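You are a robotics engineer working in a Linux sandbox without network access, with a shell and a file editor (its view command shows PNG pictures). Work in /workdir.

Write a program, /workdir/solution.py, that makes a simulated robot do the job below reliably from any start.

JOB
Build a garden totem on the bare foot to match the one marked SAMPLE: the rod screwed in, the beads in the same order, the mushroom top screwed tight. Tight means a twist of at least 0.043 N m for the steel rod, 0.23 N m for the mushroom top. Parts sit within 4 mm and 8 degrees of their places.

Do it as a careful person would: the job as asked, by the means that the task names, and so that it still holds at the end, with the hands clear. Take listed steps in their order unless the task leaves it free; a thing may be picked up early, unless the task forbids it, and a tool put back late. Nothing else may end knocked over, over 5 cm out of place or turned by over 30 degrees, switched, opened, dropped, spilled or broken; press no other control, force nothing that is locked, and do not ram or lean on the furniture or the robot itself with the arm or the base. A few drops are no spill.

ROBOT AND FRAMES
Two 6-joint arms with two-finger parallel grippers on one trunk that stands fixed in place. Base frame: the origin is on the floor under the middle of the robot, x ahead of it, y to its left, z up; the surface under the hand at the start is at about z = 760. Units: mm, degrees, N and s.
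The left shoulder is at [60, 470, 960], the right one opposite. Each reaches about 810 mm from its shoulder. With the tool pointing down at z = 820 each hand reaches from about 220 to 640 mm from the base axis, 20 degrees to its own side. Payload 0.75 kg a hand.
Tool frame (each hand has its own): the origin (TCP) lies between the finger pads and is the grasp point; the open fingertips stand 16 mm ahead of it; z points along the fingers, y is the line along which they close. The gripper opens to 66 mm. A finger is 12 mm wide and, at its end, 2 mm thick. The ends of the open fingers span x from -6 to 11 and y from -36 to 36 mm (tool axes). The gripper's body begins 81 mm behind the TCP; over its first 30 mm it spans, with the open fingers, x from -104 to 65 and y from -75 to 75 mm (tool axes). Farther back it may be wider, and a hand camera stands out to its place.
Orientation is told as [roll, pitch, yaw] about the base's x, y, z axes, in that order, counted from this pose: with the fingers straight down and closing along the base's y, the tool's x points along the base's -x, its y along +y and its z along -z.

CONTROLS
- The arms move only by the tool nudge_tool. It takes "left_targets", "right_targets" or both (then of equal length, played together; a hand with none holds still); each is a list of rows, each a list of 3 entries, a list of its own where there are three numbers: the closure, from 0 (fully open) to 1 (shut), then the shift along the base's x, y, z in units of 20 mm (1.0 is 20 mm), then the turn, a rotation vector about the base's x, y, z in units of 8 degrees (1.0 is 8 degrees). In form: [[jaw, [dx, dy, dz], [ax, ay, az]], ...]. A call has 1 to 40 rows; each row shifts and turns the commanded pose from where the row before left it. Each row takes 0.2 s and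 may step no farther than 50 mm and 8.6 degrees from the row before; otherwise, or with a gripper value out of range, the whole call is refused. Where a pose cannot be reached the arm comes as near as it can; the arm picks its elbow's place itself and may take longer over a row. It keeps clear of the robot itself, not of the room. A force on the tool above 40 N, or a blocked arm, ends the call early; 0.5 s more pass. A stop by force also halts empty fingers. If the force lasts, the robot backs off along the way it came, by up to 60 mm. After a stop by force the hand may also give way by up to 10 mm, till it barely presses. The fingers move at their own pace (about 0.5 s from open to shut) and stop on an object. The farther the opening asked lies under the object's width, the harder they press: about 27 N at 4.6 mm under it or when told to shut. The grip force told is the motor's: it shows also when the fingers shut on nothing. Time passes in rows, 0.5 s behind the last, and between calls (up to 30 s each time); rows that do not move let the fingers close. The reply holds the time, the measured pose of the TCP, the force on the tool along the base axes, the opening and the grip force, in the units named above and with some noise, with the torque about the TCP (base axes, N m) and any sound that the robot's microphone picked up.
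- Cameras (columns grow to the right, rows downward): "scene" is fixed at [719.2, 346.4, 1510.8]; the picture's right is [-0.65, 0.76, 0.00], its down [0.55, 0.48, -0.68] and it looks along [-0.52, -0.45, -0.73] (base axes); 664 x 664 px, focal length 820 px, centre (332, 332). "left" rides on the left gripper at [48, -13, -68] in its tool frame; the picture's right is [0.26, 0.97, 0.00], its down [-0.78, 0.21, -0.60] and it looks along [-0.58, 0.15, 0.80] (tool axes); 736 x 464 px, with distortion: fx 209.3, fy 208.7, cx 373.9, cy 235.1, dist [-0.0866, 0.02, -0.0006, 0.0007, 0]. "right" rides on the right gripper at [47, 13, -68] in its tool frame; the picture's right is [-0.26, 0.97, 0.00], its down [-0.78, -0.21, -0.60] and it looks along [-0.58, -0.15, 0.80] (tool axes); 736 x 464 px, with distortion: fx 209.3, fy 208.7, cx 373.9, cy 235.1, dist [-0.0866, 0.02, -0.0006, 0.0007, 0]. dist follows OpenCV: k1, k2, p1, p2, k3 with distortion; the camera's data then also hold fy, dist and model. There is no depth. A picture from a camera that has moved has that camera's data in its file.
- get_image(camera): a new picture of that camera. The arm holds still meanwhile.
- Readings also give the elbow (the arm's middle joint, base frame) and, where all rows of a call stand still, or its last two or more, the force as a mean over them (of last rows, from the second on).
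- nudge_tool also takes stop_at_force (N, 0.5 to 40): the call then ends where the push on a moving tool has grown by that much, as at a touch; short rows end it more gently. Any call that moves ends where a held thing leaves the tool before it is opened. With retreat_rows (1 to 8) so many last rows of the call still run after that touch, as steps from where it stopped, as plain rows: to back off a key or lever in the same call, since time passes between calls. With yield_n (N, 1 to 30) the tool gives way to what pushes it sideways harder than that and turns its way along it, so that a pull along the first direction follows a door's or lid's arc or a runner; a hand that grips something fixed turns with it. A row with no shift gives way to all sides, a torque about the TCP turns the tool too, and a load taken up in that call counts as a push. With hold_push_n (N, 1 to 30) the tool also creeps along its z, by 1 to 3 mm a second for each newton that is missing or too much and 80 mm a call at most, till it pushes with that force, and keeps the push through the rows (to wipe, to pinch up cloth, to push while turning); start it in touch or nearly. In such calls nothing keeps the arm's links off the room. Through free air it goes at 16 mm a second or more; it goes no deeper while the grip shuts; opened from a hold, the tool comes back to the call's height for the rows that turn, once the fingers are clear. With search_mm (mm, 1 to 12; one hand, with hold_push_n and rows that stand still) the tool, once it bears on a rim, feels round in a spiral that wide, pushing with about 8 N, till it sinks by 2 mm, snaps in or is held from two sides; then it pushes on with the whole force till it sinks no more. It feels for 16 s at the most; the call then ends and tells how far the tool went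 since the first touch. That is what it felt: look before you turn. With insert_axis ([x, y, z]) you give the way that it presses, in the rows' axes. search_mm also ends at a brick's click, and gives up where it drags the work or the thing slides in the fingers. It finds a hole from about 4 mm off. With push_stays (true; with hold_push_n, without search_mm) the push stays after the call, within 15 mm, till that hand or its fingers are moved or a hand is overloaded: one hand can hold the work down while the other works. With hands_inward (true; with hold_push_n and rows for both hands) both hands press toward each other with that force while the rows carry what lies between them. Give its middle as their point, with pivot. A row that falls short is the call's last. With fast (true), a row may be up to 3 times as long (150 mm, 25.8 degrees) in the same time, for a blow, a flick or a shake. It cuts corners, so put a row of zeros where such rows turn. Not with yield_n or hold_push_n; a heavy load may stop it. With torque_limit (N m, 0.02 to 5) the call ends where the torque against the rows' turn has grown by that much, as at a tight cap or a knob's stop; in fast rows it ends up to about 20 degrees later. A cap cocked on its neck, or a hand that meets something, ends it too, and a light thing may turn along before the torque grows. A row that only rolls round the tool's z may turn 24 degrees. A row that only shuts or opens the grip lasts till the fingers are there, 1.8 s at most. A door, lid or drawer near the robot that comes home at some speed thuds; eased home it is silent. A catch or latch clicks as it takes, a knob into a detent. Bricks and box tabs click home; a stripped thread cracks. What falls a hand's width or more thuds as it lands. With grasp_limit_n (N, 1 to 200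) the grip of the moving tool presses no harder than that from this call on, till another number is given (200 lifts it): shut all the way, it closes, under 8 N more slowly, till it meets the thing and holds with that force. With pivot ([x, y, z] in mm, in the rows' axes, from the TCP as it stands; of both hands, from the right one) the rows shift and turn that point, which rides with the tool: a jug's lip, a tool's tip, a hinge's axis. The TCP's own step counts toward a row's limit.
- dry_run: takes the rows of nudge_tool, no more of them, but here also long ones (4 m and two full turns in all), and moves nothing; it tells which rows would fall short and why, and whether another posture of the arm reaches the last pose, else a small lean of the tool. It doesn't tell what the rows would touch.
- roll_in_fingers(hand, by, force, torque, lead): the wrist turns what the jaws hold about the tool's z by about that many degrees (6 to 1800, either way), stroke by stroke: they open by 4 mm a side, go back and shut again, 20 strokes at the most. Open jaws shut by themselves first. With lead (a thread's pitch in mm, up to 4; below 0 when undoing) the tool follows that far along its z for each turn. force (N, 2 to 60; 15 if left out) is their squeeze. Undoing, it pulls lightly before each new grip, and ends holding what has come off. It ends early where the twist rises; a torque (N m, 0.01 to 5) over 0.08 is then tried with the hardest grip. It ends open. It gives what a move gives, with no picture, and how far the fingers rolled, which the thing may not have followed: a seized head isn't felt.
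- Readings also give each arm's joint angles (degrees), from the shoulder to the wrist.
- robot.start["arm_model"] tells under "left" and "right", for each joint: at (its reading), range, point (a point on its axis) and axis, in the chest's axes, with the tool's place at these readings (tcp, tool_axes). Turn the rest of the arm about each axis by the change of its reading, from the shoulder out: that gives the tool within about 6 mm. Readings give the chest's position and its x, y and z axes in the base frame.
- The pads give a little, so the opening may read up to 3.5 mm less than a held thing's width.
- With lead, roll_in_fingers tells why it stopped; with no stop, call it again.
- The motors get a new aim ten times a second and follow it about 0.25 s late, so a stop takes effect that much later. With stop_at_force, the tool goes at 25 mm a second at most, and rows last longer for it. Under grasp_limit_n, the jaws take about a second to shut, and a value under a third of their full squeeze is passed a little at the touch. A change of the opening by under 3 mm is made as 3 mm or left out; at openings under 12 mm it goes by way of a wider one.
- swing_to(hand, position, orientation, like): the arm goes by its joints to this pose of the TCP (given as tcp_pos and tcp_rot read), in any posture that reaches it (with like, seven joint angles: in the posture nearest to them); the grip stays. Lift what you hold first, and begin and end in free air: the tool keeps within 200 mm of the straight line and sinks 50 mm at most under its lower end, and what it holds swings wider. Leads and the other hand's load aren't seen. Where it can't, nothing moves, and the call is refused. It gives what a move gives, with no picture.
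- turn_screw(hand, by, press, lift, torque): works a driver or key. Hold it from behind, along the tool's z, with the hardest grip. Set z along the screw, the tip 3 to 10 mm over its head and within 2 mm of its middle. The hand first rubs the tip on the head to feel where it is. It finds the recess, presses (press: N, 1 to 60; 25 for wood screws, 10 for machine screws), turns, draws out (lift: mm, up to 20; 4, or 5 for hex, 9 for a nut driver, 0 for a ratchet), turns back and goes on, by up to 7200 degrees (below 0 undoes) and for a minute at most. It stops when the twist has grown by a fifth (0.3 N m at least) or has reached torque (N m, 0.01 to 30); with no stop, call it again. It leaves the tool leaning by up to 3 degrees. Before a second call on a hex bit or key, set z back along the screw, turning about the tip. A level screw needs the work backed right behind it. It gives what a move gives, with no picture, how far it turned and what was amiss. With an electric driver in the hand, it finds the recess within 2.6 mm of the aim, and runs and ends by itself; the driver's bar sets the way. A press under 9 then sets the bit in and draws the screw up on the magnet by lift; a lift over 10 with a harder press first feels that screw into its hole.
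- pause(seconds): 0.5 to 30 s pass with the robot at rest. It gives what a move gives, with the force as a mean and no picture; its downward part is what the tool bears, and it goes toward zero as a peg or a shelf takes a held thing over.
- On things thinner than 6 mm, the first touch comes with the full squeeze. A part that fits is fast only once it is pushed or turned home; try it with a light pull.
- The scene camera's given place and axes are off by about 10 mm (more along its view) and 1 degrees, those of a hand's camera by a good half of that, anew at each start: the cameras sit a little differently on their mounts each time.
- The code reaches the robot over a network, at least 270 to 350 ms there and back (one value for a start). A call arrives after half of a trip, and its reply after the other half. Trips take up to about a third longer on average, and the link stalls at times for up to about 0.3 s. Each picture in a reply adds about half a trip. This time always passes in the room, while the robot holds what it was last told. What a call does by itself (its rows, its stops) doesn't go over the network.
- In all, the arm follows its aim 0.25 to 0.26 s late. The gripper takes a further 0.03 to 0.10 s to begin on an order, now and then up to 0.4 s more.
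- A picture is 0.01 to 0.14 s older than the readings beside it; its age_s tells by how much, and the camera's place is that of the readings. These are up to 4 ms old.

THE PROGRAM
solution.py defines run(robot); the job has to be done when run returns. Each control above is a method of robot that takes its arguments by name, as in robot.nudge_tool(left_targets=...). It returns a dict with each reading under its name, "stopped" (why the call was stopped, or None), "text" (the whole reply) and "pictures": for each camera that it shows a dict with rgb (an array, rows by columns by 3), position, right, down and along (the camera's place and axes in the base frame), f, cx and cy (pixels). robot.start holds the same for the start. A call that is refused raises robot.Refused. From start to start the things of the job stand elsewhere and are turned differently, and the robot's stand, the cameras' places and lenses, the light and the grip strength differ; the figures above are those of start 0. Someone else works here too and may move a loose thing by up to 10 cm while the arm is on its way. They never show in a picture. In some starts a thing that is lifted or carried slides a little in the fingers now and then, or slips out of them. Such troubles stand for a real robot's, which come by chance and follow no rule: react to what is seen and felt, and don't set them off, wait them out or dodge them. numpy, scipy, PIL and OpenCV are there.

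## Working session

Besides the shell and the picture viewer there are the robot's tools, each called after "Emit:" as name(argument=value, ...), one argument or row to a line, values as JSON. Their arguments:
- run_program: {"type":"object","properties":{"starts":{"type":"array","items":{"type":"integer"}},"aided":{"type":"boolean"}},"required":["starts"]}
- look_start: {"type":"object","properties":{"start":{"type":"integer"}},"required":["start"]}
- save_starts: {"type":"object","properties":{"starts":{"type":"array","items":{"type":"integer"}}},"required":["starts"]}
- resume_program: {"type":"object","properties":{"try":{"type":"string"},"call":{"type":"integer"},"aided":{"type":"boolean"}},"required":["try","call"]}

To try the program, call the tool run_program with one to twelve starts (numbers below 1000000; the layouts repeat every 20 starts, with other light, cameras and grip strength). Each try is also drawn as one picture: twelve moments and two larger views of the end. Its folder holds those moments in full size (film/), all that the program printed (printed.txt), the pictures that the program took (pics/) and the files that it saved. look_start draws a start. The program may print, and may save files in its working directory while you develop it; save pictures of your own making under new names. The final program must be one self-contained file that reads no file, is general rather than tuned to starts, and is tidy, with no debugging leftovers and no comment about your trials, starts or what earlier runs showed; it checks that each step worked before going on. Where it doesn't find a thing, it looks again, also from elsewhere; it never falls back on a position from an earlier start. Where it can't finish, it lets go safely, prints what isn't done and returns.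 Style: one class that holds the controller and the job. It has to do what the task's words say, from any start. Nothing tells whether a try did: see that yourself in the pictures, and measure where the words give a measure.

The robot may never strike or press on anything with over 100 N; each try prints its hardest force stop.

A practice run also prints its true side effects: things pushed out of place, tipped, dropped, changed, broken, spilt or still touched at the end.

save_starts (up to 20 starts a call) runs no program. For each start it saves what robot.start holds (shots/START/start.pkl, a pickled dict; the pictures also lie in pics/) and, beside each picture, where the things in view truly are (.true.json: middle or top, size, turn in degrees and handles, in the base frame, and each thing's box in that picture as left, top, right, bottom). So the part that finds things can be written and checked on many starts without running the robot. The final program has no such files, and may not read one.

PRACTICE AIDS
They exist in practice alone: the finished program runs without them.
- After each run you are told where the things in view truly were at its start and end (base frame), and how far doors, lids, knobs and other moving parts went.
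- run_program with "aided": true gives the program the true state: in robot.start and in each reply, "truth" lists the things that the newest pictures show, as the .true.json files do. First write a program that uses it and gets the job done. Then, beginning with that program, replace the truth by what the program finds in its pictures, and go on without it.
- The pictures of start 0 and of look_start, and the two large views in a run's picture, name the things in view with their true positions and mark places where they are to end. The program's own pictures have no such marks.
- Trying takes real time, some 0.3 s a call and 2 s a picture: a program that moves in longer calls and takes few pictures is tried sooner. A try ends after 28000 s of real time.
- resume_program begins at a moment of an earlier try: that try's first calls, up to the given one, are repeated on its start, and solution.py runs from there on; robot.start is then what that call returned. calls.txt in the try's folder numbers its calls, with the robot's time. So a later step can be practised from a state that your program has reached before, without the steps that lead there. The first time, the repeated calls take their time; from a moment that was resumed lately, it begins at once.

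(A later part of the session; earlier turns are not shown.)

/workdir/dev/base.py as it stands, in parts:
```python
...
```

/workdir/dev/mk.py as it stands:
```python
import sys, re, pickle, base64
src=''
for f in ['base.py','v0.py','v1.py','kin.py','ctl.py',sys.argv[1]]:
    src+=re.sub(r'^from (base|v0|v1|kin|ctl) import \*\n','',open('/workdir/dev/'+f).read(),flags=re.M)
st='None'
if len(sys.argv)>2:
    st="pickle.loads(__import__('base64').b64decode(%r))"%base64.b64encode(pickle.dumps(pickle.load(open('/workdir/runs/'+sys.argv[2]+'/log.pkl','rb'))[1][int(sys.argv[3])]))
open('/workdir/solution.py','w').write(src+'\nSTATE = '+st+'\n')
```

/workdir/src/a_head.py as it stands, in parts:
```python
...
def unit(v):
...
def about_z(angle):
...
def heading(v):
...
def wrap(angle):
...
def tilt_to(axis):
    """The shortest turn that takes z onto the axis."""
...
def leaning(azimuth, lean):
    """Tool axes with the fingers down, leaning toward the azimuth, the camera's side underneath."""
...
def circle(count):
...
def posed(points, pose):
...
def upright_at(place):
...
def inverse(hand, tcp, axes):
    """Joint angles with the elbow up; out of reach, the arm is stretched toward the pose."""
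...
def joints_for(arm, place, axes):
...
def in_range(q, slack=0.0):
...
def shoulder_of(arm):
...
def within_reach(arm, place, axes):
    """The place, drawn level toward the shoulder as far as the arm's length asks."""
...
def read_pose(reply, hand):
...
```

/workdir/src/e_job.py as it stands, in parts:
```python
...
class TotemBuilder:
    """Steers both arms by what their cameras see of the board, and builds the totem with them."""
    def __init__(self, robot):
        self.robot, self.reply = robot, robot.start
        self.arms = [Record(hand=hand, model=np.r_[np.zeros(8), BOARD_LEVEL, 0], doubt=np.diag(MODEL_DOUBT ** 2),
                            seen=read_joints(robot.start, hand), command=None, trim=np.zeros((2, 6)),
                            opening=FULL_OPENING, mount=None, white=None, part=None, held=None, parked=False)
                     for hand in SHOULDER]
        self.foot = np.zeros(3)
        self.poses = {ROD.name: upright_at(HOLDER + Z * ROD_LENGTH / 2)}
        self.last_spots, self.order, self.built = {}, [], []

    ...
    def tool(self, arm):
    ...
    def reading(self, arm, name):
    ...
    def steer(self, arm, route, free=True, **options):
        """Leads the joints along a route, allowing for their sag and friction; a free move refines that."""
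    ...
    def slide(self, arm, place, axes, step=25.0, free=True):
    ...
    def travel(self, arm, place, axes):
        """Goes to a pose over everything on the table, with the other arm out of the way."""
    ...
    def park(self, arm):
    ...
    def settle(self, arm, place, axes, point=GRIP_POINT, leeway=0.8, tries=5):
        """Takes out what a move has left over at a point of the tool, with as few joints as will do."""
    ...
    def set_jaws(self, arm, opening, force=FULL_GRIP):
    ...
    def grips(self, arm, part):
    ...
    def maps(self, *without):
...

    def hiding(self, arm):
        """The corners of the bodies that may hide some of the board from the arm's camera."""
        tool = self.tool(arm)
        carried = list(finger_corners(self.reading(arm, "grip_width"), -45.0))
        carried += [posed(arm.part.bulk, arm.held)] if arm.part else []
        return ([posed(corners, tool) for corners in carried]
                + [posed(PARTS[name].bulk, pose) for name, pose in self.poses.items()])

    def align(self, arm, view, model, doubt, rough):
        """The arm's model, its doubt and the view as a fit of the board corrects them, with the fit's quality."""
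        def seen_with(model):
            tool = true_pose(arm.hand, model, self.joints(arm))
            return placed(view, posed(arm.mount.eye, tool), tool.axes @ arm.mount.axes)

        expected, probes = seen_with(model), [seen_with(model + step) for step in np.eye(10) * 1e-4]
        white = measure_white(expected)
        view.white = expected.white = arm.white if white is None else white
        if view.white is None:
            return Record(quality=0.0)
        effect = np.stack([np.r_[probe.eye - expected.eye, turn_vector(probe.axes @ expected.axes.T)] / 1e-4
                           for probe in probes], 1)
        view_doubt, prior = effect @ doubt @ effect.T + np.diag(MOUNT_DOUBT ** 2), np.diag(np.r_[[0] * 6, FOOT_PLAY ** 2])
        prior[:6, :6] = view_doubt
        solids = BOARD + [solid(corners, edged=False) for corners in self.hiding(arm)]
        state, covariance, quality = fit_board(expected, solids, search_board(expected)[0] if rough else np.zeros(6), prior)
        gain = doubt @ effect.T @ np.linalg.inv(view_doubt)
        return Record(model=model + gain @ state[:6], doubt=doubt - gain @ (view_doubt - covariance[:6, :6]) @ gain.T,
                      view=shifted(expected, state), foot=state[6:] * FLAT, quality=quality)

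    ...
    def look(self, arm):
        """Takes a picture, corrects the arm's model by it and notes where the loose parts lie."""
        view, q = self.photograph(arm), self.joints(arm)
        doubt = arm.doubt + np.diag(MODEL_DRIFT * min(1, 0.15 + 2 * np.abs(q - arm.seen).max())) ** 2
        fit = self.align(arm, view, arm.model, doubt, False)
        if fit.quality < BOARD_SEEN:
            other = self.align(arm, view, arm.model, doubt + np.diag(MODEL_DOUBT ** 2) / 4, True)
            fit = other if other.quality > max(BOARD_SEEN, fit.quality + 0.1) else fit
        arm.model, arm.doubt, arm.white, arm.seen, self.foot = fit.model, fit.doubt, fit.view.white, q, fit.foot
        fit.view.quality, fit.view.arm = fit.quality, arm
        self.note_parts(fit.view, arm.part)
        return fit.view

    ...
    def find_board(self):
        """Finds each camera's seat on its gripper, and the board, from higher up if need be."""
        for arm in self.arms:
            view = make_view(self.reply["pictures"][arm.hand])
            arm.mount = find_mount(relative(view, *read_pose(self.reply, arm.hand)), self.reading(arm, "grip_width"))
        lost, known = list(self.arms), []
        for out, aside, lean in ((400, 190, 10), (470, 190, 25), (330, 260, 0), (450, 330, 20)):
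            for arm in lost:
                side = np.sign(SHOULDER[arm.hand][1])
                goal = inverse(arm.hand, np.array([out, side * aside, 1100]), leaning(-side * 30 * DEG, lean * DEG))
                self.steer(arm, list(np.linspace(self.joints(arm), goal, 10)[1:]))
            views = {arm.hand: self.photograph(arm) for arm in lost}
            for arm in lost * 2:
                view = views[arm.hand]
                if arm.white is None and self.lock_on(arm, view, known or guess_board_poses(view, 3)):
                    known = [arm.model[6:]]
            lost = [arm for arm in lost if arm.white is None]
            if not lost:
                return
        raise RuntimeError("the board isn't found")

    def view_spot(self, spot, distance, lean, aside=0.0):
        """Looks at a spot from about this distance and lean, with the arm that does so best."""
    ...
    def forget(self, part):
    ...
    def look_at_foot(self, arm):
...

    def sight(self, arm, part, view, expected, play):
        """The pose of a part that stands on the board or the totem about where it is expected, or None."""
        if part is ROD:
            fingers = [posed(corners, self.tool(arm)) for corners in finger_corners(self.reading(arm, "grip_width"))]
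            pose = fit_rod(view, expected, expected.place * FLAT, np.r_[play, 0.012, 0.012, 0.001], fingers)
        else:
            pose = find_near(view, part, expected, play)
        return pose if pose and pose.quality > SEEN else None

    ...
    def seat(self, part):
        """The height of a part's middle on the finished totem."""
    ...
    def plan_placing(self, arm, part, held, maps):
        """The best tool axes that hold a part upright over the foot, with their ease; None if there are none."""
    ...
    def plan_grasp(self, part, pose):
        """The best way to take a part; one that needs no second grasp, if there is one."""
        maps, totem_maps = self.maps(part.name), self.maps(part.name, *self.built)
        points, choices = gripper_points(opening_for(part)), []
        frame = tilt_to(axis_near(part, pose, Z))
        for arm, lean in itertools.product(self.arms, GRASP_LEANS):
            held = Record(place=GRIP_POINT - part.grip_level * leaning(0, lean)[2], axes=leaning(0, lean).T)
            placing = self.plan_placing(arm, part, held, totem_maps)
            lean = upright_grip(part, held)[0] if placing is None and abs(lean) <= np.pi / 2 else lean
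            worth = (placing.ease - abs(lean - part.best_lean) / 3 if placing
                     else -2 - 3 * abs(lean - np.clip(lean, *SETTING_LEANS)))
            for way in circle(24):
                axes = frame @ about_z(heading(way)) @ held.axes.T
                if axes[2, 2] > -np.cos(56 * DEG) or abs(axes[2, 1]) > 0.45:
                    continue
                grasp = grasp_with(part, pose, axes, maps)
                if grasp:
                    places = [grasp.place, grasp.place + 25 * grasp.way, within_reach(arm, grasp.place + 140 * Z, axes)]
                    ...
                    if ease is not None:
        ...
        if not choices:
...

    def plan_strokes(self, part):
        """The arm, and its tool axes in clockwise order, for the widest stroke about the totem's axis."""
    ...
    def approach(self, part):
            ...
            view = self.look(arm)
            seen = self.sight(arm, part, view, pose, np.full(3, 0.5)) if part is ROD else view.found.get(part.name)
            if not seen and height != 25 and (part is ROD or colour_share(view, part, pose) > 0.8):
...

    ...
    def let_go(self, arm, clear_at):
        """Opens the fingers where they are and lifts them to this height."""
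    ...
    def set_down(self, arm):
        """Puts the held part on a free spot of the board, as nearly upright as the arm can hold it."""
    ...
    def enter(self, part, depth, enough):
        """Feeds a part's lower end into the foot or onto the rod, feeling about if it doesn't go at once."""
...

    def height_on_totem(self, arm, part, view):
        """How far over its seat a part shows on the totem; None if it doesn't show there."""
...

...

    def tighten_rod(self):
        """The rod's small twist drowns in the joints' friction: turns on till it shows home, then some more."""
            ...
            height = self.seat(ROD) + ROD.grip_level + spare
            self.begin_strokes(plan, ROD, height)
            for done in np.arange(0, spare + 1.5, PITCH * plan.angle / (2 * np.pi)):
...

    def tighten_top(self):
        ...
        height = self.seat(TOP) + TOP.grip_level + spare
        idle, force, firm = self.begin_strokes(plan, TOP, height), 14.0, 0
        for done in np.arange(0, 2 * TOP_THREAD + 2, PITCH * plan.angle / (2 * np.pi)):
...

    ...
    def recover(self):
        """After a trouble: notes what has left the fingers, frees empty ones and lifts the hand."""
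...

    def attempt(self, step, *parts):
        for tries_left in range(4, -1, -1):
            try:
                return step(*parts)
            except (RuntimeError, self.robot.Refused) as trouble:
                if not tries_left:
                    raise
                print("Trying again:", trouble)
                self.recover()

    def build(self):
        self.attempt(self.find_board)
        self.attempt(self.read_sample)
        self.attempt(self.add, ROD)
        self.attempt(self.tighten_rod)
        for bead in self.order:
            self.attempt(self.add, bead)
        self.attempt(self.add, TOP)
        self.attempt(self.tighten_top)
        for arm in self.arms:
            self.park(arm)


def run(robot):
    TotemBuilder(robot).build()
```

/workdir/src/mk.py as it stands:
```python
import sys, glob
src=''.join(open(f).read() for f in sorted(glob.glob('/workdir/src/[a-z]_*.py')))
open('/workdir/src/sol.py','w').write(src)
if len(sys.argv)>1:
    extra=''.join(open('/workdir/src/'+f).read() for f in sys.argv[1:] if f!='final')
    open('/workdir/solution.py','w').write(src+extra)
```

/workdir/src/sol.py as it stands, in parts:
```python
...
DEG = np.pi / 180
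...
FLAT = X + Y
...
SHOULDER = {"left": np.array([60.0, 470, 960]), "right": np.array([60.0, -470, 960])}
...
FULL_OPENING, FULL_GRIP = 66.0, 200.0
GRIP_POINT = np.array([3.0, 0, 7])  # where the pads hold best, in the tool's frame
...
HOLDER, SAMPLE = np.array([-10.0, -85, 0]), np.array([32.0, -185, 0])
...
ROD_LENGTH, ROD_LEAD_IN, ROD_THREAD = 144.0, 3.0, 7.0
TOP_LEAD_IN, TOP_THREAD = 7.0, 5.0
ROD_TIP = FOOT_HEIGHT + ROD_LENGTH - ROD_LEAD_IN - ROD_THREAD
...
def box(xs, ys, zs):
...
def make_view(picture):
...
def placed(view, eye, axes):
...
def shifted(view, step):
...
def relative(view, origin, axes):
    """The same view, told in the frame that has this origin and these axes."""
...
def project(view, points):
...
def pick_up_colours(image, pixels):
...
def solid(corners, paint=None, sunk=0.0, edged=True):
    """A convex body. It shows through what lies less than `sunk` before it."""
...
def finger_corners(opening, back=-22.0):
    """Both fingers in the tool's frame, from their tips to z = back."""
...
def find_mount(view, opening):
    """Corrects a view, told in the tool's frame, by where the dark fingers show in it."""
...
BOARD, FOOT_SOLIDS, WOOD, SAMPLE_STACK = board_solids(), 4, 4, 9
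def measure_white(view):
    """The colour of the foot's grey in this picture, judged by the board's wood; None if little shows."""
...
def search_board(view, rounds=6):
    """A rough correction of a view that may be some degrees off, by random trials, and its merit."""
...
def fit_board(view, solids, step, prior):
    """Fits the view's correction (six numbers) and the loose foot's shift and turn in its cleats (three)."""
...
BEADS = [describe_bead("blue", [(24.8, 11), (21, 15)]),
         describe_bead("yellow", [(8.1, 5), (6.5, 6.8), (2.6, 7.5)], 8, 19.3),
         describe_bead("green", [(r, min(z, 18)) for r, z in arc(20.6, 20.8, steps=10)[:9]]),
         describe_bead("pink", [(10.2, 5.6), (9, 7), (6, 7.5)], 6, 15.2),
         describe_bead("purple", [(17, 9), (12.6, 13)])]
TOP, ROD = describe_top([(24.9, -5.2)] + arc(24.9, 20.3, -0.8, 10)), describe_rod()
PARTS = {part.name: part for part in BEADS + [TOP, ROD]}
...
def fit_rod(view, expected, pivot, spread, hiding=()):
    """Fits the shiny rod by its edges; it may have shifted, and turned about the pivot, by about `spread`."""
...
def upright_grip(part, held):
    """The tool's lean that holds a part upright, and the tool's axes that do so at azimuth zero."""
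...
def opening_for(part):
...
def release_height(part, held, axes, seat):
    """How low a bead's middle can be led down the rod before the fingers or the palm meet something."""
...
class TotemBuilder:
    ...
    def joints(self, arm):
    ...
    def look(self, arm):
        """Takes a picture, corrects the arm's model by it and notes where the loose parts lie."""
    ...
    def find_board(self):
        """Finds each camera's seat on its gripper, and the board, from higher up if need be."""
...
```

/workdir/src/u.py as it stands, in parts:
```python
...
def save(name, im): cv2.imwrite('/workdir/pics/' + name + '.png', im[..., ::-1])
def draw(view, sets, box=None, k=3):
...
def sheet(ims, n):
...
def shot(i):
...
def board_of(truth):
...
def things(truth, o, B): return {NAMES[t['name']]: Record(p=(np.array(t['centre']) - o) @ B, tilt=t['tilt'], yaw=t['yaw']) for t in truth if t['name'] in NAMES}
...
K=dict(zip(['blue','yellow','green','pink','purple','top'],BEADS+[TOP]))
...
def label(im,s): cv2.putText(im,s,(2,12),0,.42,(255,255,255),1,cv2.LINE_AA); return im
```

```bash
cd /workdir/src; python3 - <<'EOF'
s=open('e_job.py').read()
def rep(a,b):
    global s
    assert s.count(a)==1,(s.count(a),a)
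    s=s.replace(a,b)
def between(a,b,new):
    global s
    i=s.index(a); j=s.index(b,i) if b else len(s)
    s=s[:i]+new+s[j:]
rep("            lean = upright_grip(part, held)[0] if placing is None and abs(lean) <= np.pi / 2 else lean\n","            lean = upright_grip(part, held)[0]\n")
rep('''        for arm in self.arms:
            view = make_view(self.reply["pictures"][arm.hand])
            arm.mount = find_mount(relative(view, *read_pose(self.reply, arm.hand)), self.reading(arm, "grip_width"))
''','')
rep('''        """Finds each camera's seat on its gripper, and the board, from higher up if need be."""''','''        """Lets each arm's camera find the board, from one place after another."""''')
rep('''        self.foot = np.zeros(3)
''','''        for arm in self.arms:
            view = relative(make_view(robot.start["pictures"][arm.hand]), *read_pose(robot.start, arm.hand))
            arm.mount = find_mount(view, self.reading(arm, "grip_width"))
        self.foot = np.zeros(3)
''')
rep("    def sight(self, arm, part, view, expected, play):","    def sight(self, view, part, expected, play):")
rep('''            fingers = [posed(corners, self.tool(arm)) for corners in finger_corners(self.reading(arm, "grip_width"))]
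            pose = fit_rod(view, expected, expected.place * FLAT, np.r_[play, 0.012, 0.012, 0.001], fingers)
''','''            pose = fit_rod(view, expected, expected.place * FLAT, np.r_[play, 0.012, 0.012, 0.001], view.carried)
''')
rep("self.sight(arm, part, view, pose, np.full(3, 0.5))","self.sight(view, part, pose, np.full(3, 0.5))")
between("    def hiding(self, arm):","    def align(",'''    def carried(self, arm):
        """The corners of the fingers and of what they hold, in the board's frame."""
        bodies = list(finger_corners(self.reading(arm, "grip_width"), -45.0))
        bodies += [posed(arm.part.bulk, arm.held)] if arm.part else []
        return [posed(corners, self.tool(arm)) for corners in bodies]

''')
rep("        solids = BOARD + [solid(corners, edged=False) for corners in self.hiding(arm)]\n",
"""        hiding = self.carried(arm) + [posed(PARTS[name].bulk, pose) for name, pose in self.poses.items()]
        solids = BOARD + [solid(corners, edged=False) for corners in hiding]
""")
rep("fit.view.quality, fit.view.arm = fit.quality, arm\n","fit.view.quality, fit.view.carried = fit.quality, self.carried(arm)\n")
between("    def height_on_totem(","    def tighten_rod(",'''    def height_on_totem(self, view, part):
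        """How far over its seat a part shows on the totem; None if it doesn't show there."""
        middle = upright_at(self.foot + Z * (self.seat(part) + part.thread / 2))
        seen = view and self.sight(view, part, middle, np.array([0.7, 0.7, 4]))
        if not seen or (np.abs(seen.place - middle.place) > [4, 4, 10]).any():
            return None
        return seen.place[2] - self.seat(part)

    def confirm(self, view, part):
        if self.height_on_totem(view, part) is not None:
            self.poses[part.name] = upright_at(self.foot + Z * (self.seat(part) + part.thread))
            self.built.append(part.name)
        return part.name in self.built

    def add(self, part):
        """Stands the rod in the foot, threads a bead or sets the top on the rod, and sees that it is there."""
        if part.name in self.last_spots and not any(arm.part for arm in self.arms):
            if self.confirm(self.view_spot(Z * self.seat(part), 190, 25 * DEG), part):
                return
            if part.name in self.poses and np.linalg.norm(self.poses[part.name].place[:2]) < 15:
                self.forget(part)
        if part is ROD:
            arm, axes = self.enter(part, ROD_LEAD_IN + 3, 1.8)
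        elif part is TOP:
            arm, axes = self.enter(part, TOP_LEAD_IN + 3, 4.0)
        else:
            arm, axes = self.enter(part, 12, 8.0)
            height = release_height(part, arm.held, axes, self.seat(part))
            self.slide(arm, self.foot + Z * height - axes @ arm.held.place, axes, 8, free=False)
        self.let_go(arm, max(self.seat(part) + part.height / 2 + part.thread, ROD_TIP) + 35)
        if not self.confirm(self.look_at_foot(arm), part):
            raise RuntimeError("the " + part.name + " doesn't show on the totem")

    # Screwing

    def sweep(self, plan, orientations, height, free=True):
        """Swings the tool round the totem's axis; gives the twist read at the end."""
        route = [joints_for(plan.arm, self.foot + Z * height - axes @ GRIP_POINT, axes) for axes in orientations]
        self.steer(plan.arm, route, free, rests=2, fast=plan.fast)
        return self.reading(plan.arm, "wrist_torque")[2]

    def stroke(self, plan, part, height, force, push):
        """Grips at this height, turns clockwise, lets go and turns back; gives the twist that was read."""
        arm, axes = plan.arm, plan.sweep[0]
        self.settle(arm, self.foot + Z * height - axes @ GRIP_POINT, axes, leeway=1.3, tries=3)
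        self.set_jaws(arm, 0, force)
        if not self.grips(arm, part):
            raise RuntimeError("the fingers missed the " + part.name)
        twist = self.sweep(plan, plan.sweep[1:], height - push, free=False)
        self.set_jaws(arm, min(2 * part.radius + 13, FULL_OPENING))
        self.sweep(plan, plan.sweep[-2::-1], height)
        return twist

    def rise_over(self, plan, part):
        """Goes over the totem and tells how far the part still stands over its seat."""
        arm, axes = plan.arm, plan.sweep[len(plan.sweep) // 2]
        self.set_jaws(arm, opening_for(part))
        place = self.foot + Z * (self.seat(part) + part.height / 2 + 35) - axes @ GRIP_POINT
        self.travel(arm, within_reach(arm, place, axes), axes)
        spare = self.height_on_totem(self.look_at_foot(arm), part)
        if spare is None:
            raise RuntimeError("the " + part.name + " doesn't show on the totem")
        return float(np.clip(spare, 0, part.thread))

    def begin_strokes(self, plan, height):
        """Comes down round the part and makes a stroke with open fingers; gives the twist read by friction."""
        arm, middle = plan.arm, len(plan.sweep) // 2
        self.slide(arm, self.foot + Z * height - plan.sweep[middle] @ GRIP_POINT, plan.sweep[middle], 12)
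        self.sweep(plan, plan.sweep[middle::-1], height)
        self.look_at_foot(arm)
        idle = self.sweep(plan, plan.sweep[1:], height)
        self.look_at_foot(arm)
        self.sweep(plan, plan.sweep[-2::-1], height)
        return idle

''')
rep("self.begin_strokes(plan, ROD, height)","self.begin_strokes(plan, height)")
rep("self.begin_strokes(plan, TOP, height)","self.begin_strokes(plan, height)")
between("    def attempt(",None,'''    def attempt(self, step, *parts):
        """Does a step; after a trouble, makes things safe and begins it anew. False if it never works."""
        for earlier in range(6):
            try:
                if earlier:
                    self.recover()
                step(*parts)
                return True
            except (RuntimeError, self.robot.Refused) as trouble:
                print("Trouble:", trouble)
        return False

    def withdraw(self):
        for arm in self.arms:
            if arm.part:
                self.set_down(arm)
            if arm.white is not None:
                self.park(arm)

    def steps(self):
        yield "finding the board", self.find_board
        yield "reading the sample", self.read_sample
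        yield "standing the rod in the foot", self.add, ROD
        yield "screwing the rod tight", self.tighten_rod
        for bead in self.order:
            yield "threading the " + bead.name, self.add, bead
        yield "setting the top on the rod", self.add, TOP
        yield "screwing the top tight", self.tighten_top

    def build(self):
        steps = self.steps()
        for name, *step in steps:
            if not self.attempt(*step):
                print("Not done:", ", ".join([name] + [later[0] for later in steps]))
                self.attempt(self.recover)
        self.attempt(self.withdraw)


def run(robot):
    TotemBuilder(robot).build()
''')
open('e_job.py','w').write(s)
EOF
python3 mk.py
cat > t10.py <<'EOF'
from u import *
import sys
class Fake:
    Refused=ValueError
def builder(i):
    s,T=shot(i); o,B=board_of(T); r=Fake(); r.start=s; b=TotemBuilder.__new__(TotemBuilder); b.robot=r; b.reply=s
    b.arms=[Record(hand=h,model=np.r_[np.zeros(6),o,heading(B[:,0])],parked=False,part=None,mount=relative(make_view(s['pictures'][h]),*read_pose(s,h))) for h in SHOULDER]
    b.foot=np.zeros(3); b.poses={ROD.name: upright_at(HOLDER + Z * ROD_LENGTH / 2)}; b.built=[]; b.order=BEADS; b.last_spots={}
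    for k,v in things(T,o,B).items():
        if k=='rod': continue
        p=v.p; ax=Z
        if v.tilt>2:
            d=np.array([p[0]-np.clip(p[0],-110,50),p[1]-np.clip(p[1],-205,205),0]); d=unit(d) if d.any() else X
            if v.tilt>80: d=circle(12)[int(sys.argv[1]) if len(sys.argv)>1 else 0]
            ax=Z*np.cos(v.tilt*DEG)+d*np.sin(v.tilt*DEG)
        b.poses[K[k].name]=Record(place=p,axes=tilt_to(ax))
    return b
def desc(b,arm,A): 
    az=heading(np.cross(A[:,1],Z)); return '%s az%4d l%3d'%(arm.hand[0],wrap(az-heading(-shoulder_of(arm)))/DEG,np.arctan2(A[:,2]@unit(np.cross(A[:,1],Z)),-A[2,2])/DEG)
if __name__=='__main__':
  for i in range(20):
    b=builder(i); out=[]; t=time.time()
    for part in [ROD]+BEADS+[TOP]:
        try:
            g=b.plan_grasp(part,b.poses[part.name]); del b.poses[part.name]
            pl=b.plan_placing(g.arm,part,g.held,b.maps(*b.built))
            out.append('%s: %s>%s'%(part.name[:2],desc(b,g.arm,g.axes),desc(b,g.arm,pl.axes)[2:] if pl else 'NONE %d'%(upright_grip(part,g.held)[0]/DEG)))
        except RuntimeError as e: out.append(str(e).upper())
        b.poses[part.name]=upright_at(Z*b.seat(part)); b.built.append(part.name)
        if part in (ROD,) or part is TOP:
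            p=b.plan_strokes(part); out.append('[%s %d]'%(desc(b,p.arm,p.sweep[0]),p.angle/DEG))
    print(i,' | '.join(out),'%.0fs'%(time.time()-t),flush=True)
EOF
sed -i 's/if part in (ROD,) or part is TOP/if part is ROD or part is TOP/' t10.py; python3 t10.py
```

```text
0 st: r az -19 l 25>az   0 l 25 | [r az 119 l  0 239] | bl: l az  -5 l 25>az   0 l 25 | ye: l az -20 l 32>az   0 l 32 | gr: r az  10 l-10>az 104 l -9 | pi: l az -50 l 25>az   0 l 25 | pu: l az   9 l 25>az   0 l 25 | mu: r az  10 l 40>az   0 l 39 | [r az 119 l  0 239] 2s
1 st: l az  -3 l 31>az   0 l 32 | [l az 119 l  0 239] | bl: l az -18 l 18>az   0 l 17 | ye: l az  11 l 18>az   0 l 17 | gr: l az -33 l 28>az   0 l 32 | pi: l az -33 l 10>az   0 l  9 | pu: l az-138 l-45>az  29 l 45 | mu: l az  26 l 32>az   0 l 32 | [l az 119 l  0 239] 2s
2 st: l az -10 l 25>az   0 l 25 | [l az 119 l  0 239] | bl: l az -10 l 10>az   0 l  9 | ye: l az -10 l  0>az   0 l  0 | gr: l az -25 l 25>az   0 l 25 | pi: l az  19 l  0>az   0 l  0 | THE PURPLE BEAD CAN'T BE REACHED | mu: l az  19 l 18>az   0 l 17 | [l az 119 l  0 239] 3s
3 st: l az -10 l 32>az   0 l 32 | [l az 119 l  0 239] | bl: l az-116 l  9>az   0 l 25 | ye: l az -40 l 25>az   0 l 25 | THE GREEN BEAD CAN'T BE REACHED | pi: l az  19 l 10>az   0 l  9 | pu: l az -40 l 25>az   0 l 25 | mu: l az   4 l 10>az   0 l  9 | [l az 119 l  0 239] 2s
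4 st: r az -18 l 25>az   0 l 25 | [l az  55 l 38 112] | bl: l az -11 l 32>az   0 l 32 | ye: l az  18 l 25>az   0 l 25 | gr: r az  41 l 25>az   0 l 25 | pi: l az 138 l 25>az   0 l 25 | pu: r az  -3 l 25>az   0 l 25 | mu: r az  11 l 32>az   0 l 32 | [l az  55 l 38 112] 2s
5 st: r az -18 l 25>az   0 l 25 | [l az  55 l 38 112] | bl: l az -25 l 29>az   0 l 25 | ye: l az  18 l 25>az   0 l 25 | gr: r az -48 l 32>az   0 l 32 | pi: l az 109 l  8>az   0 l 25 | pu: r az  11 l 25>az   0 l 25 | mu: l az -11 l 25>az   0 l 25 | [l az  55 l 38 112] 2s
6 st: r az -10 l 25>az   0 l 25 | [r az 119 l  0 239] | bl: r az   4 l  0>az   0 l  0 | ye: r az  34 l 18>az   0 l 17 | gr: r az 169 l-10>az   0 l -9 | pi: r az -40 l 18>az   0 l 17 | pu: r az  34 l 18>az   0 l 17 | mu: r az  34 l-20>az   0 l-19 | [r az 119 l  0 239] 3s
7 st: r az -18 l 40>az   0 l 39 | [l az  55 l 38 112] | bl: l az -17 l 25>az   0 l 25 | ye: l az  27 l 25>az   0 l 25 | gr: l az -17 l 25>az   0 l 25 | pi: l az  -2 l 25>az   0 l 25 | pu: l az  42 l 25>az   0 l 25 | mu: l az  -2 l 25>az   0 l 25 | [l az  55 l 38 112] 2s
8 st: r az -19 l 25>az   0 l 25 | [r az 119 l  0 239] | bl: r az  10 l 25>az   0 l 25 | ye: l az   9 l 25>az   0 l 25 | gr: r az  10 l 18>az   0 l 17 | pi: l az  39 l 25>az   0 l 25 | pu: l az   9 l 25>az   0 l 25 | mu: r az  10 l 18>az   0 l 17 | [r az 119 l  0 239] 3s
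9 st: r az -18 l 40>az   0 l 39 | [l az  55 l 38 112] | bl: l az -32 l 25>az   0 l 25 | ye: l az-109 l  8>az   0 l 25 | gr: r az -78 l 40>az   0 l 39 | pi: l az  12 l 25>az   0 l 25 | pu: r az -48 l 47>az   0 l 47 | mu: l az  27 l 32>az   0 l 32 | [l az  55 l 38 112] 2s
10 st: r az -19 l 25>az   0 l 25 | [r az 119 l  0 239] | bl: r az  10 l 10>az   0 l  9 | ye: l az 115 l 11>az   0 l 24 | THE GREEN BEAD CAN'T BE REACHED | pi: r az  71 l 17>az   0 l 25 | pu: l az   9 l 25>az   0 l 25 | mu: r az  10 l 18>az   0 l 17 | [r az 119 l  0 239] 3s
11 st: r az -15 l 32>az   0 l 32 | [l az  48 l 46 96] | bl: r az 134 l  6>az   0 l 32 | ye: l az 120 l 32>az   0 l 32 | gr: r az-150 l 32>az   0 l 32 | pi: l az 105 l 32>az   0 l 32 | pu: r az -30 l 32>az   0 l 32 | mu: l az  15 l 32>az   0 l 32 | [l az  48 l 46 96] 2s
12 st: l az  -3 l 31>az   0 l 32 | [l az 119 l  0 239] | bl: l az-138 l  4>az   0 l 25 | ye: l az -18 l 18>az   0 l 17 | gr: l az -18 l 25>az   0 l 25 | pi: l az  87 l  6>az   0 l 24 | pu: r az -53 l 47>az   0 l 47 | mu: l az  11 l 18>az   0 l 17 | [l az 119 l  0 239] 2s
13 st: r az  -4 l 47>az   0 l 47 | [r az  40 l 46 80] | bl: r az -49 l 40>az   0 l 39 | ye: l az   0 l  0>NONE 0 | gr: r az  70 l 40>az   0 l 39 | pi: r az 148 l 23>az   0 l 39 | pu: r az  10 l 40>az   0 l 39 | mu: r az  85 l 40>az   0 l 39 | [r az  40 l 46 80] 2s
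14 st: r az -18 l 40>az   0 l 39 | [l az  55 l 38 112] | bl: l az-109 l  7>az   0 l 25 | ye: l az 147 l 25>az   0 l 25 | gr: r az  41 l 47>az   0 l 47 | pi: l az  -2 l 25>az   0 l 25 | pu: r az-108 l 47>az   0 l 47 | mu: l az  12 l 25>az   0 l 25 | [l az  55 l 38 112] 2s
15 st: l az -10 l 32>az   0 l 32 | [l az 119 l  0 239] | bl: l az -72 l 15>az   0 l 25 | ye: l az -25 l 25>az   0 l 25 | THE GREEN BEAD CAN'T BE REACHED | pi: l az  19 l 18>az   0 l 17 | pu: l az -55 l 25>az   0 l 25 | mu: l az -10 l 18>az   0 l 17 | [l az 119 l  0 239] 3s
16 st: r az -18 l 40>az   0 l 39 | [l az  55 l 38 112] | bl: r az-138 l 40>az   0 l 39 | THE YELLOW BEAD CAN'T BE REACHED | gr: l az -17 l 25>az   0 l 25 | pi: l az  12 l 25>az   0 l 25 | pu: l az  42 l 25>az   0 l 25 | mu: l az  12 l 25>az   0 l 25 | [l az  55 l 38 112] 2s
17 st: r az -21 l 32>az   0 l 32 | [l az  55 l 13 112] | bl: l az   0 l 25>az   0 l 25 | ye: l az  17 l 12>az   0 l 32 | gr: l az -14 l 32>az   0 l 32 | pi: l az 165 l  3>az   0 l 17 | pu: l az   0 l 18>az   0 l 17 | mu: l az  15 l 18>az   0 l 17 | [l az  55 l 21 112] 2s
18 st: r az -19 l 25>az   0 l 25 | [r az 119 l  0 239] | bl: l az  -5 l 25>az   0 l 25 | ye: r az  10 l 25>az   0 l 25 | gr: r az  -4 l-10>az 104 l -9 | pi: l az 144 l 25>az   0 l 25 | pu: l az-125 l 32>az   0 l 32 | mu: l az  75 l-16>NONE 119 | [r az 119 l  0 239] 2s
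19 st: r az  -4 l 47>az   0 l 47 | [r az  40 l 45 80] | bl: r az-127 l 22>az   0 l 39 | ye: r az  25 l 40>az   0 l 39 | gr: r az  70 l 40>az   0 l 39 | pi: r az  85 l 40>az   0 l 39 | pu: r az  40 l 40>az   0 l 39 | mu: r az  10 l 40>az   0 l 39 | [r az  40 l 45 80] 2s
```

```bash
cd /workdir/src; cat > p1.py <<'EOF'


def run(robot):
    import pickle
    b = TotemBuilder(robot)
    b.find_board()
    left, right = b.arms
    b.park(right)
    out = []
    scene = make_view(robot.get_image(camera="scene")["pictures"]["scene"])
    def snap(tag):
        v = b.look(left)
        pic = robot.get_image(camera="scene")["pictures"]["scene"]
        out.append((tag, pic, vars(b.tool(left)), left.model.copy(), v.quality, float(b.reading(left, "grip_width"))))
        print(tag, round(v.quality, 2), (left.model[:6] / DEG).round(1))
    spot = scene.eye + 560 * scene.axes[:, 2]
    for lean, az0, rolls in ((0, 0, range(-150, 151, 43)), (55, 10, range(-150, 151, 43)), (60, -110, range(-150, 151, 43)), (100, 20, range(-150, 151, 60))):
        for roll in rolls:
            axes = leaning(az0 * DEG, lean * DEG) @ about_z(roll * DEG)
            q = inverse("left", spot + 90 * axes[:, 2], axes)
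            if not in_range(q):
                print("skip", lean, az0, roll, (q / DEG).round())
                continue
            try:
                b.steer(left, list(np.linspace(b.joints(left), q, 14)[1:]))
                snap((lean, az0, roll))
            except RuntimeError as e:
                print(e)
    pickle.dump(out, open("carve.pkl", "wb"))
EOF
python3 mk.py p1.py
```

```text
(no output)
```

Emit:
run_program(
  starts=[0],
  aided=true,
)

```text
start 0: the program ran to its end; ended at 176 s after 87 calls; force stops 0; side effects: none; picture: runs/016_start0/film.png
truly, at the start (base frame, mm): blue bead middle [305.0, -56.0, 785.0], turned 60.0 degrees; yellow bead middle [306.0, -153.0, 778.0], turned -118.0 degrees; green bead middle [484.0, -146.0, 788.0], turned -23.0 degrees; pink bead middle [304.0, 231.0, 768.0], turned 177.0 degrees; purple bead middle [450.0, 66.0, 783.0], turned -89.0 degrees; steel rod middle [415.0, -135.0, 842.0], turned -90.0 degrees; mushroom top middle [369.0, 152.0, 790.0], turned -52.0 degrees; sample totem middle [457.0, -235.0, 866.0], turned -90.0 degrees; bare totem foot middle [425.0, -50.0, 785.0], turned -90.0 degrees; totem board middle [395.0, -50.0, 780.0], turned -90.0 degrees; phone middle [659.0, 183.0, 765.0], turned -126.0 degrees
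truly, at the end (base frame, mm): blue bead middle [305.0, -56.0, 785.0], turned 60.0 degrees; yellow bead middle [306.0, -153.0, 778.0], turned -118.0 degrees; green bead middle [484.0, -146.0, 788.0], turned -23.0 degrees; pink bead middle [304.0, 231.0, 768.0], turned 177.0 degrees; purple bead middle [450.0, 66.0, 783.0], turned -89.0 degrees; steel rod middle [415.0, -135.0, 842.0], turned -90.0 degrees; mushroom top middle [369.0, 152.0, 790.0], turned -52.0 degrees; bare totem foot middle [425.0, -50.0, 785.0], turned -90.0 degrees; phone middle [659.0, 183.0, 765.0], turned -126.0 degrees; sample totem middle [457.0, -235.0, 866.0], turned -90.0 degrees; totem board middle [395.0, -50.0, 780.0], turned -90.0 degrees
(0, 0, -150) 0.54 [-0.  -0.  -0.   0.4 -0.1  0.5]
(0, 0, -107) 0.51 [-0.1 -0.1 -0.1  0.4  0.   0.4]
(0, 0, -64) 0.47 [-0.1 -0.1 -0.   0.5  0.   0.3]
(0, 0, -21) 0.54 [-0.2 -0.1 -0.   0.7  0.1  0.3]
(0, 0, 22) 0.56 [-0.2 -0.  -0.   0.8  0.2  0.3]
(0, 0, 65) 0.52 [-0.2  0.  -0.   0.9  0.   0.4]
(0, 0, 108) 0.57 [-0.2  0.  -0.   0.9 -0.1  0.3]
(55, 10, -150) 0.4 [-0.2 -0.1  0.3  0.8 -0.2  0.1]
skip 55 10 -107 [-54.  25.  72.  55.  64. 172.]
(55, 10, -64) 0.37 [-0.2 -0.1  0.4  0.6 -0.   0.1]
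(55, 10, -21) 0.0 [-0.2 -0.1  0.4  0.6 -0.   0.1]
(55, 10, 22) 0.0 [-0.2 -0.1  0.4  0.6 -0.   0.1]
(55, 10, 65) 0.02 [-0.2 -0.1  0.4  0.6 -0.   0.2]
(55, 10, 108) 0.33 [-0.2 -0.1  0.3  0.9  0.  -0.2]
(60, -110, -150) 0.57 [-0.2 -0.1  0.1  0.8 -0.   0.2]
(60, -110, -107) 0.46 [-0.2 -0.1  0.   1.1 -0.   0.3]
(60, -110, -64) 0.56 [-0.2 -0.1  0.   1.2 -0.1  0.2]
(60, -110, -21) 0.51 [-0.2 -0.1 -0.   1.2 -0.3 -0. ]
(60, -110, 22) 0.43 [-0.2 -0.1  0.   1.  -0.4 -0.1]
(60, -110, 65) 0.44 [-0.2 -0.1  0.1  0.8 -0.3  0.2]
(60, -110, 108) 0.56 [-0.2 -0.1  0.2  0.7 -0.3  0.1]
(100, 20, -150) 0.0 [-0.2 -0.1  0.2  0.7 -0.3  0.1]
(100, 20, -90) 0.0 [-0.2 -0.1  0.2  0.7 -0.3  0.1]
(100, 20, -30) 0.0 [-0.2 -0.1  0.2  0.7 -0.3  0.1]
(100, 20, 30) 0.0 [-0.2 -0.1  0.2  0.7 -0.3  0.1]
(100, 20, 90) 0.0 [-0.2 -0.1  0.2  0.7 -0.3  0.1]
(100, 20, 150) 0.0 [-0.2 -0.1  0.2  0.7 -0.3  0.1]
```

```bash
cd /workdir/src; cat > t11.py <<'EOF'
from u import *
D=pickle.load(open('/workdir/runs/016_start0/carve.pkl','rb')); s,T=shot(0); o,B=board_of(T)
v=relative(make_view(D[-1][1]),o,B); v.white=measure_white(v)
x,m=search_board(v); x,C,q=fit_board(v,BOARD,x,np.diag(np.r_[[10]*3,[.02]*3,.7,.7,.02]**2)); print(x,q); w=shifted(v,x)
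ims=[];V=[]
for tag,pic,tool,model,qq,op in D:
    u=placed(make_view(pic),w.eye,w.axes); u=relative(u,tool['place'],tool['axes']); V.append(u)
    c=project(u,-90*Z); b=(int(c[0])-200,int(c[1])-200,int(c[0])+200,int(c[1])+200)
    u2=Record(**vars(u)); u2.rgb=255*(u.rgb/255)**0.6
    bx=box((-104,65),(-75,75),(-81,-111)); 
    ims.append(label(draw(u2,[project(u,bx),project(u,np.concatenate(finger_corners(op))),project(u,np.array([[48,-13,-68.]]))],b,1),'%s %s'%(tag,unit(u.eye+90*Z).round(1))))
pickle.dump(V,open('carveV.pkl','wb'))
save('g1',sheet(ims[:12],4)); save('g2',sheet(ims[12:],4))
EOF
python3 t11.py
```

```text
[-5.03  2.07 -4.74 -0.    0.01  0.02  0.49  0.14 -0.  ] 0.5960394600776151
```

View /workdir/pics/g1.png

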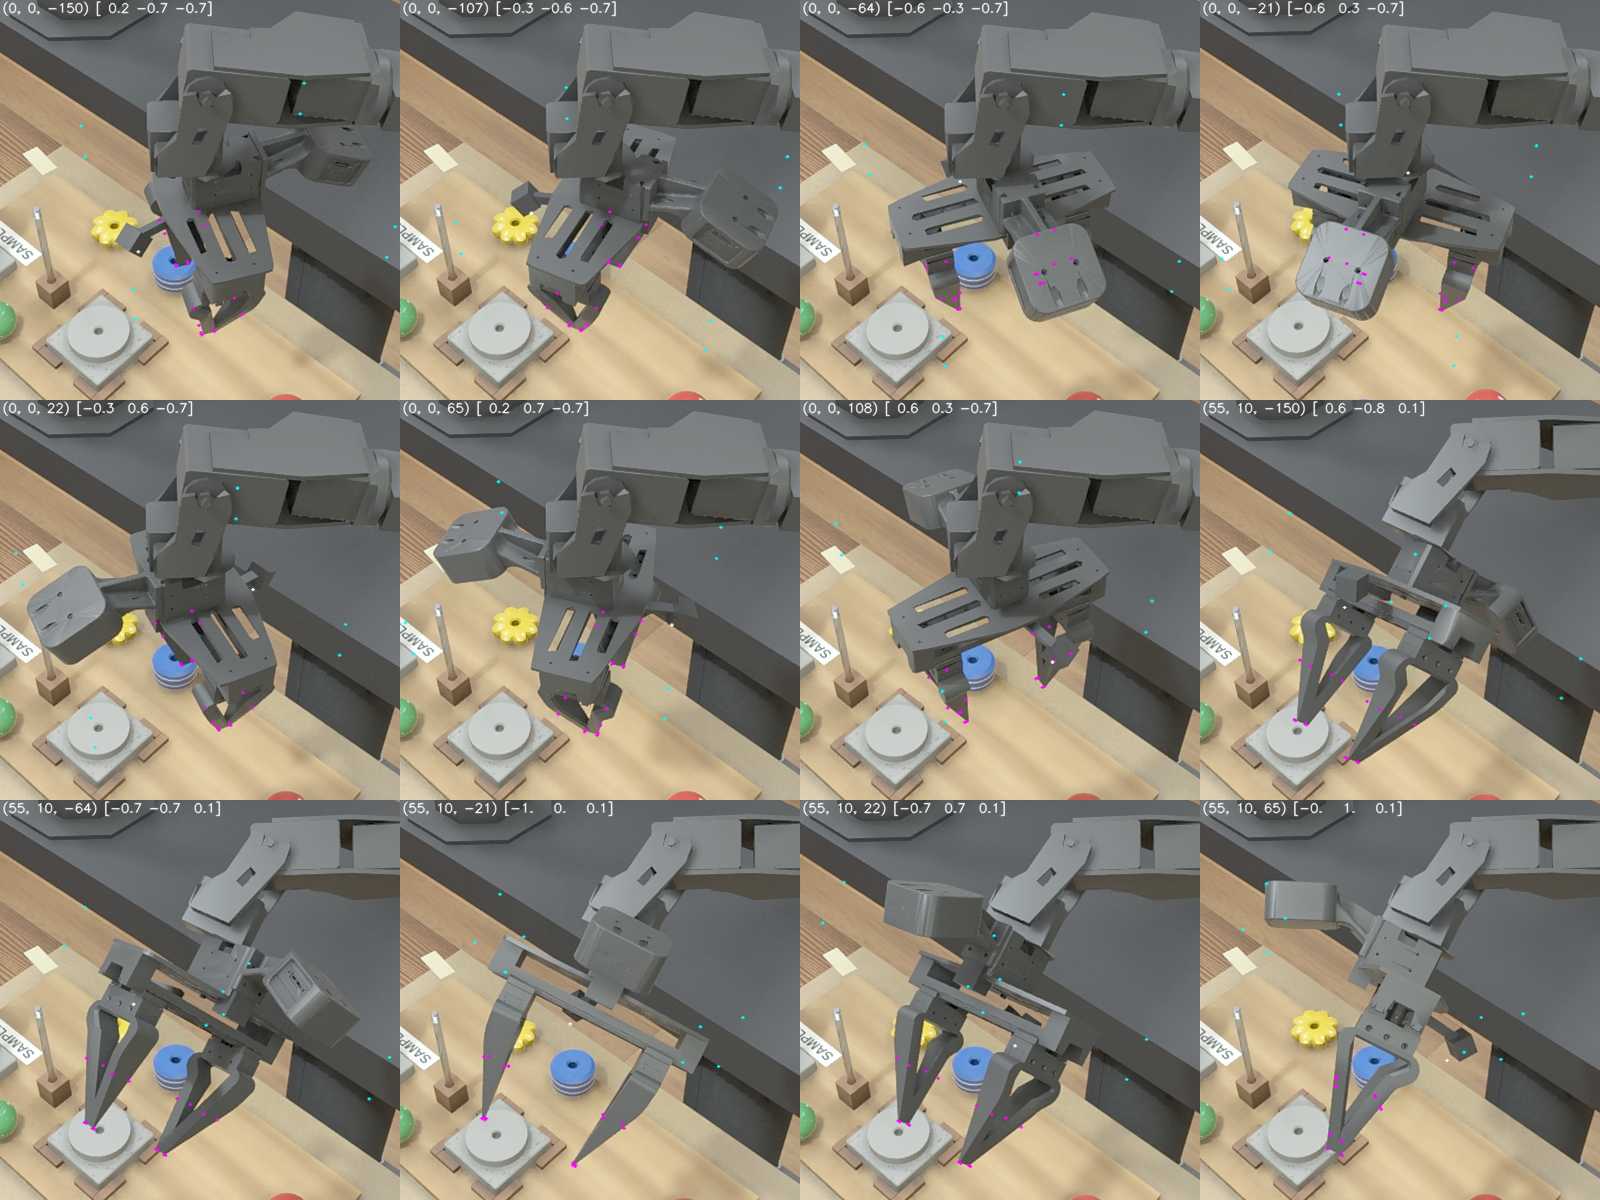

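View /workdir/pics/g2.png

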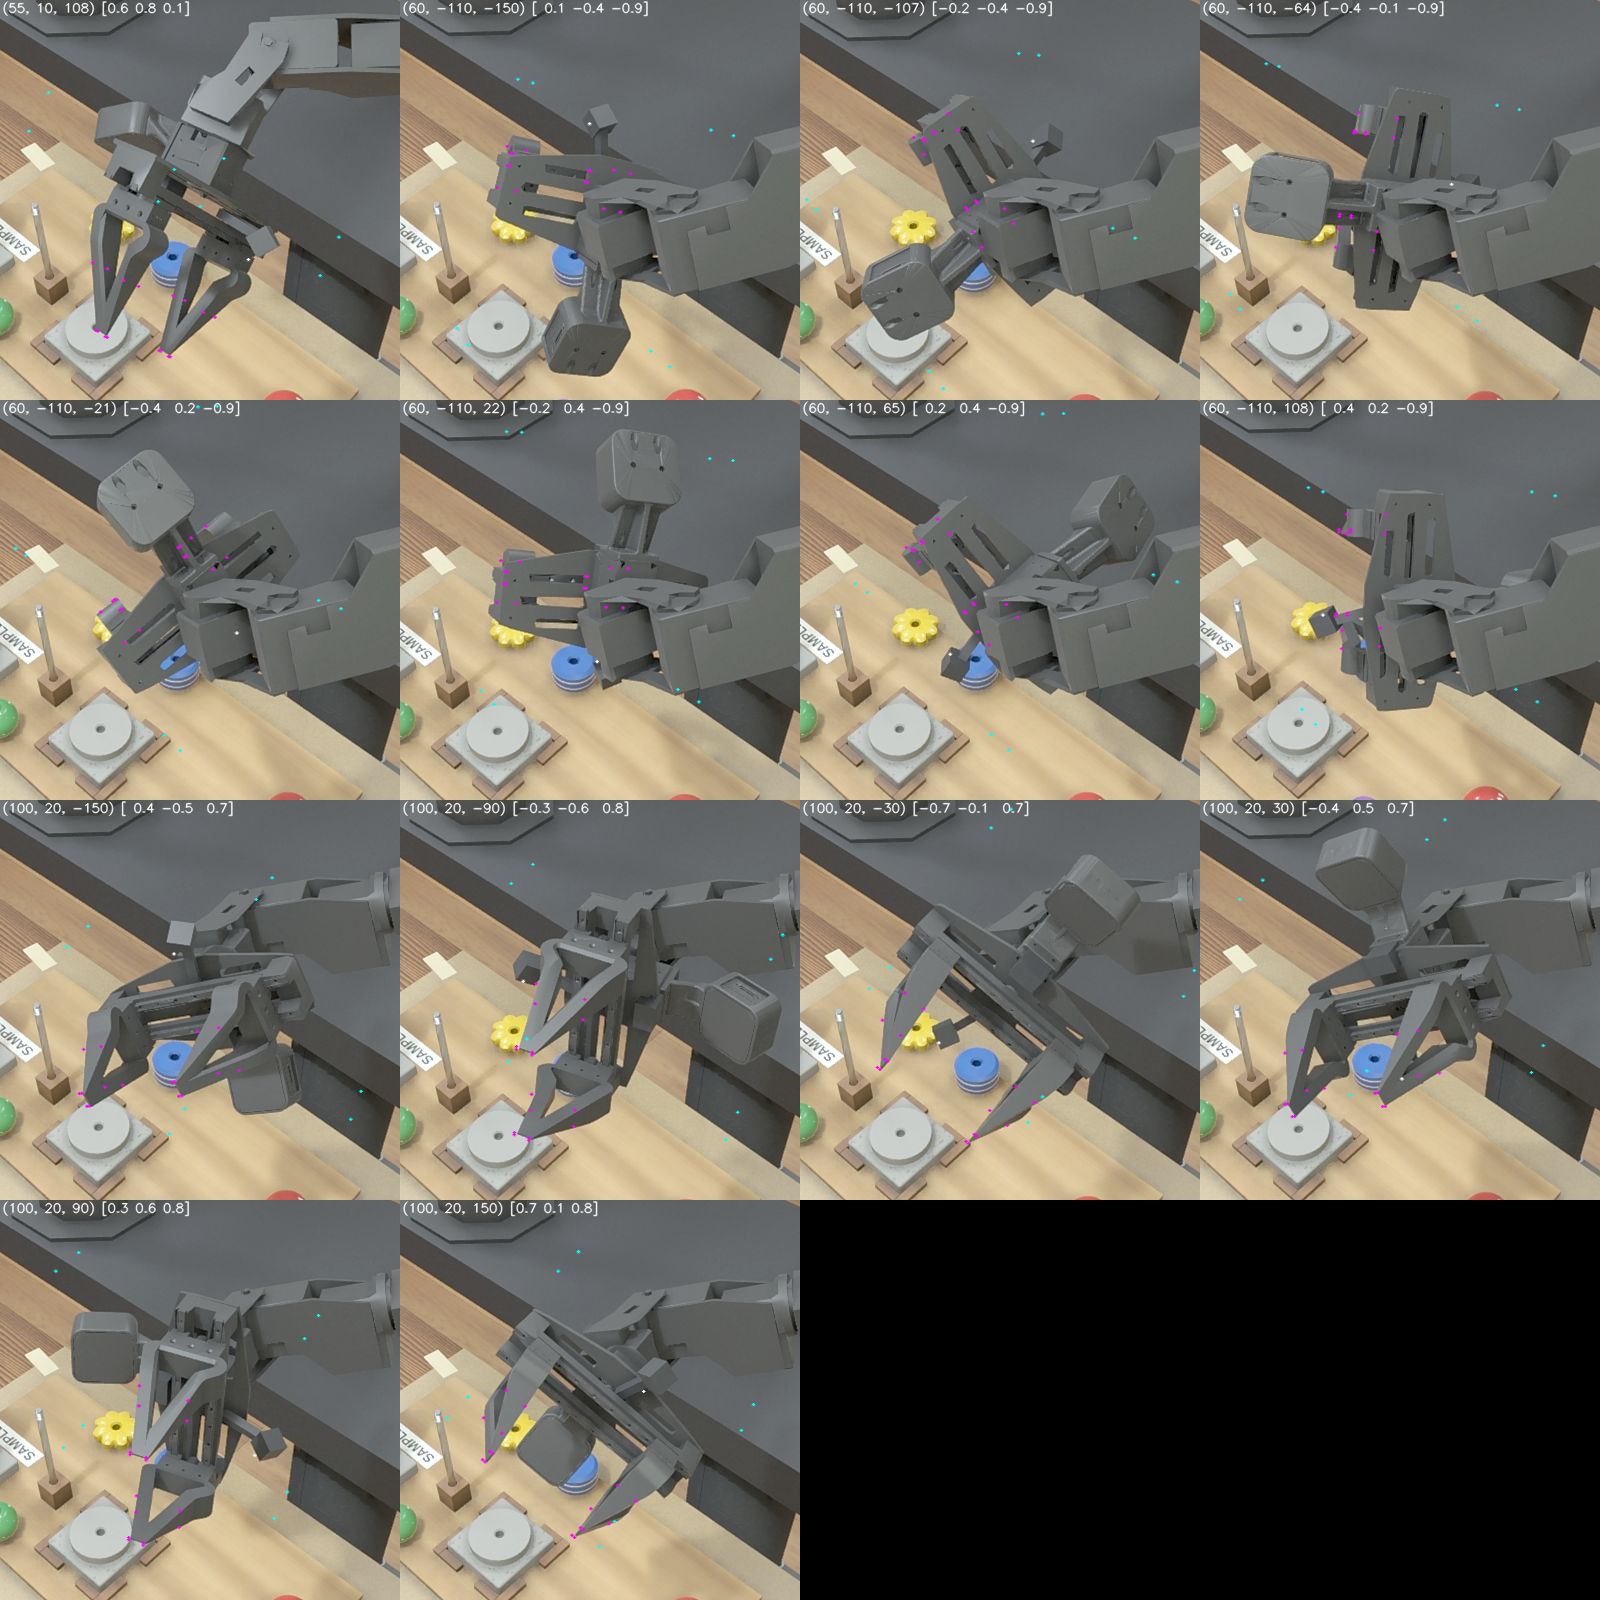

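```bash
cd /workdir/src; cat > t12.py <<'EOF'
from u import *
V=pickle.load(open('carveV.pkl','rb'))
def ortho(v,o,a,b,ra,rb,k=3):
    A,Bv=np.meshgrid(np.arange(*ra,1/k),np.arange(*rb,1/k)); P=o+A[...,None]*a+Bv[...,None]*b
    im=(255*(pick_up_colours(v.rgb,project(v,P))/255)**0.6).astype(np.uint8).copy()
    for x in range(ra[0],ra[1],20):
        cv2.line(im,((x-ra[0])*k,0),((x-ra[0])*k,2000),(0,255,255) if x else (255,0,0),1); cv2.putText(im,str(x),((x-ra[0])*k+2,10),0,.35,(255,255,255))
    for y in range(rb[0],rb[1],20):
        cv2.line(im,(0,(y-rb[0])*k),(2000,(y-rb[0])*k),(0,255,255) if y else (255,0,0),1); cv2.putText(im,str(y),(0,(y-rb[0])*k-2),0,.35,(255,255,255))
    return im
for i in (9,11,15): print(V[i].eye)
ims=[ortho(V[11],0*X,X,Z,(-120,120),(-240,40)),ortho(V[9],-10*X,Y,Z,(-120,120),(-240,40))]
save('g1',np.hstack(ims))
EOF
python3 t12.py
```

```text
[-552.71    7.17  -55.66]
[-25.06 554.4  -55.94]
[-234.92  -79.3  -588.53]
```

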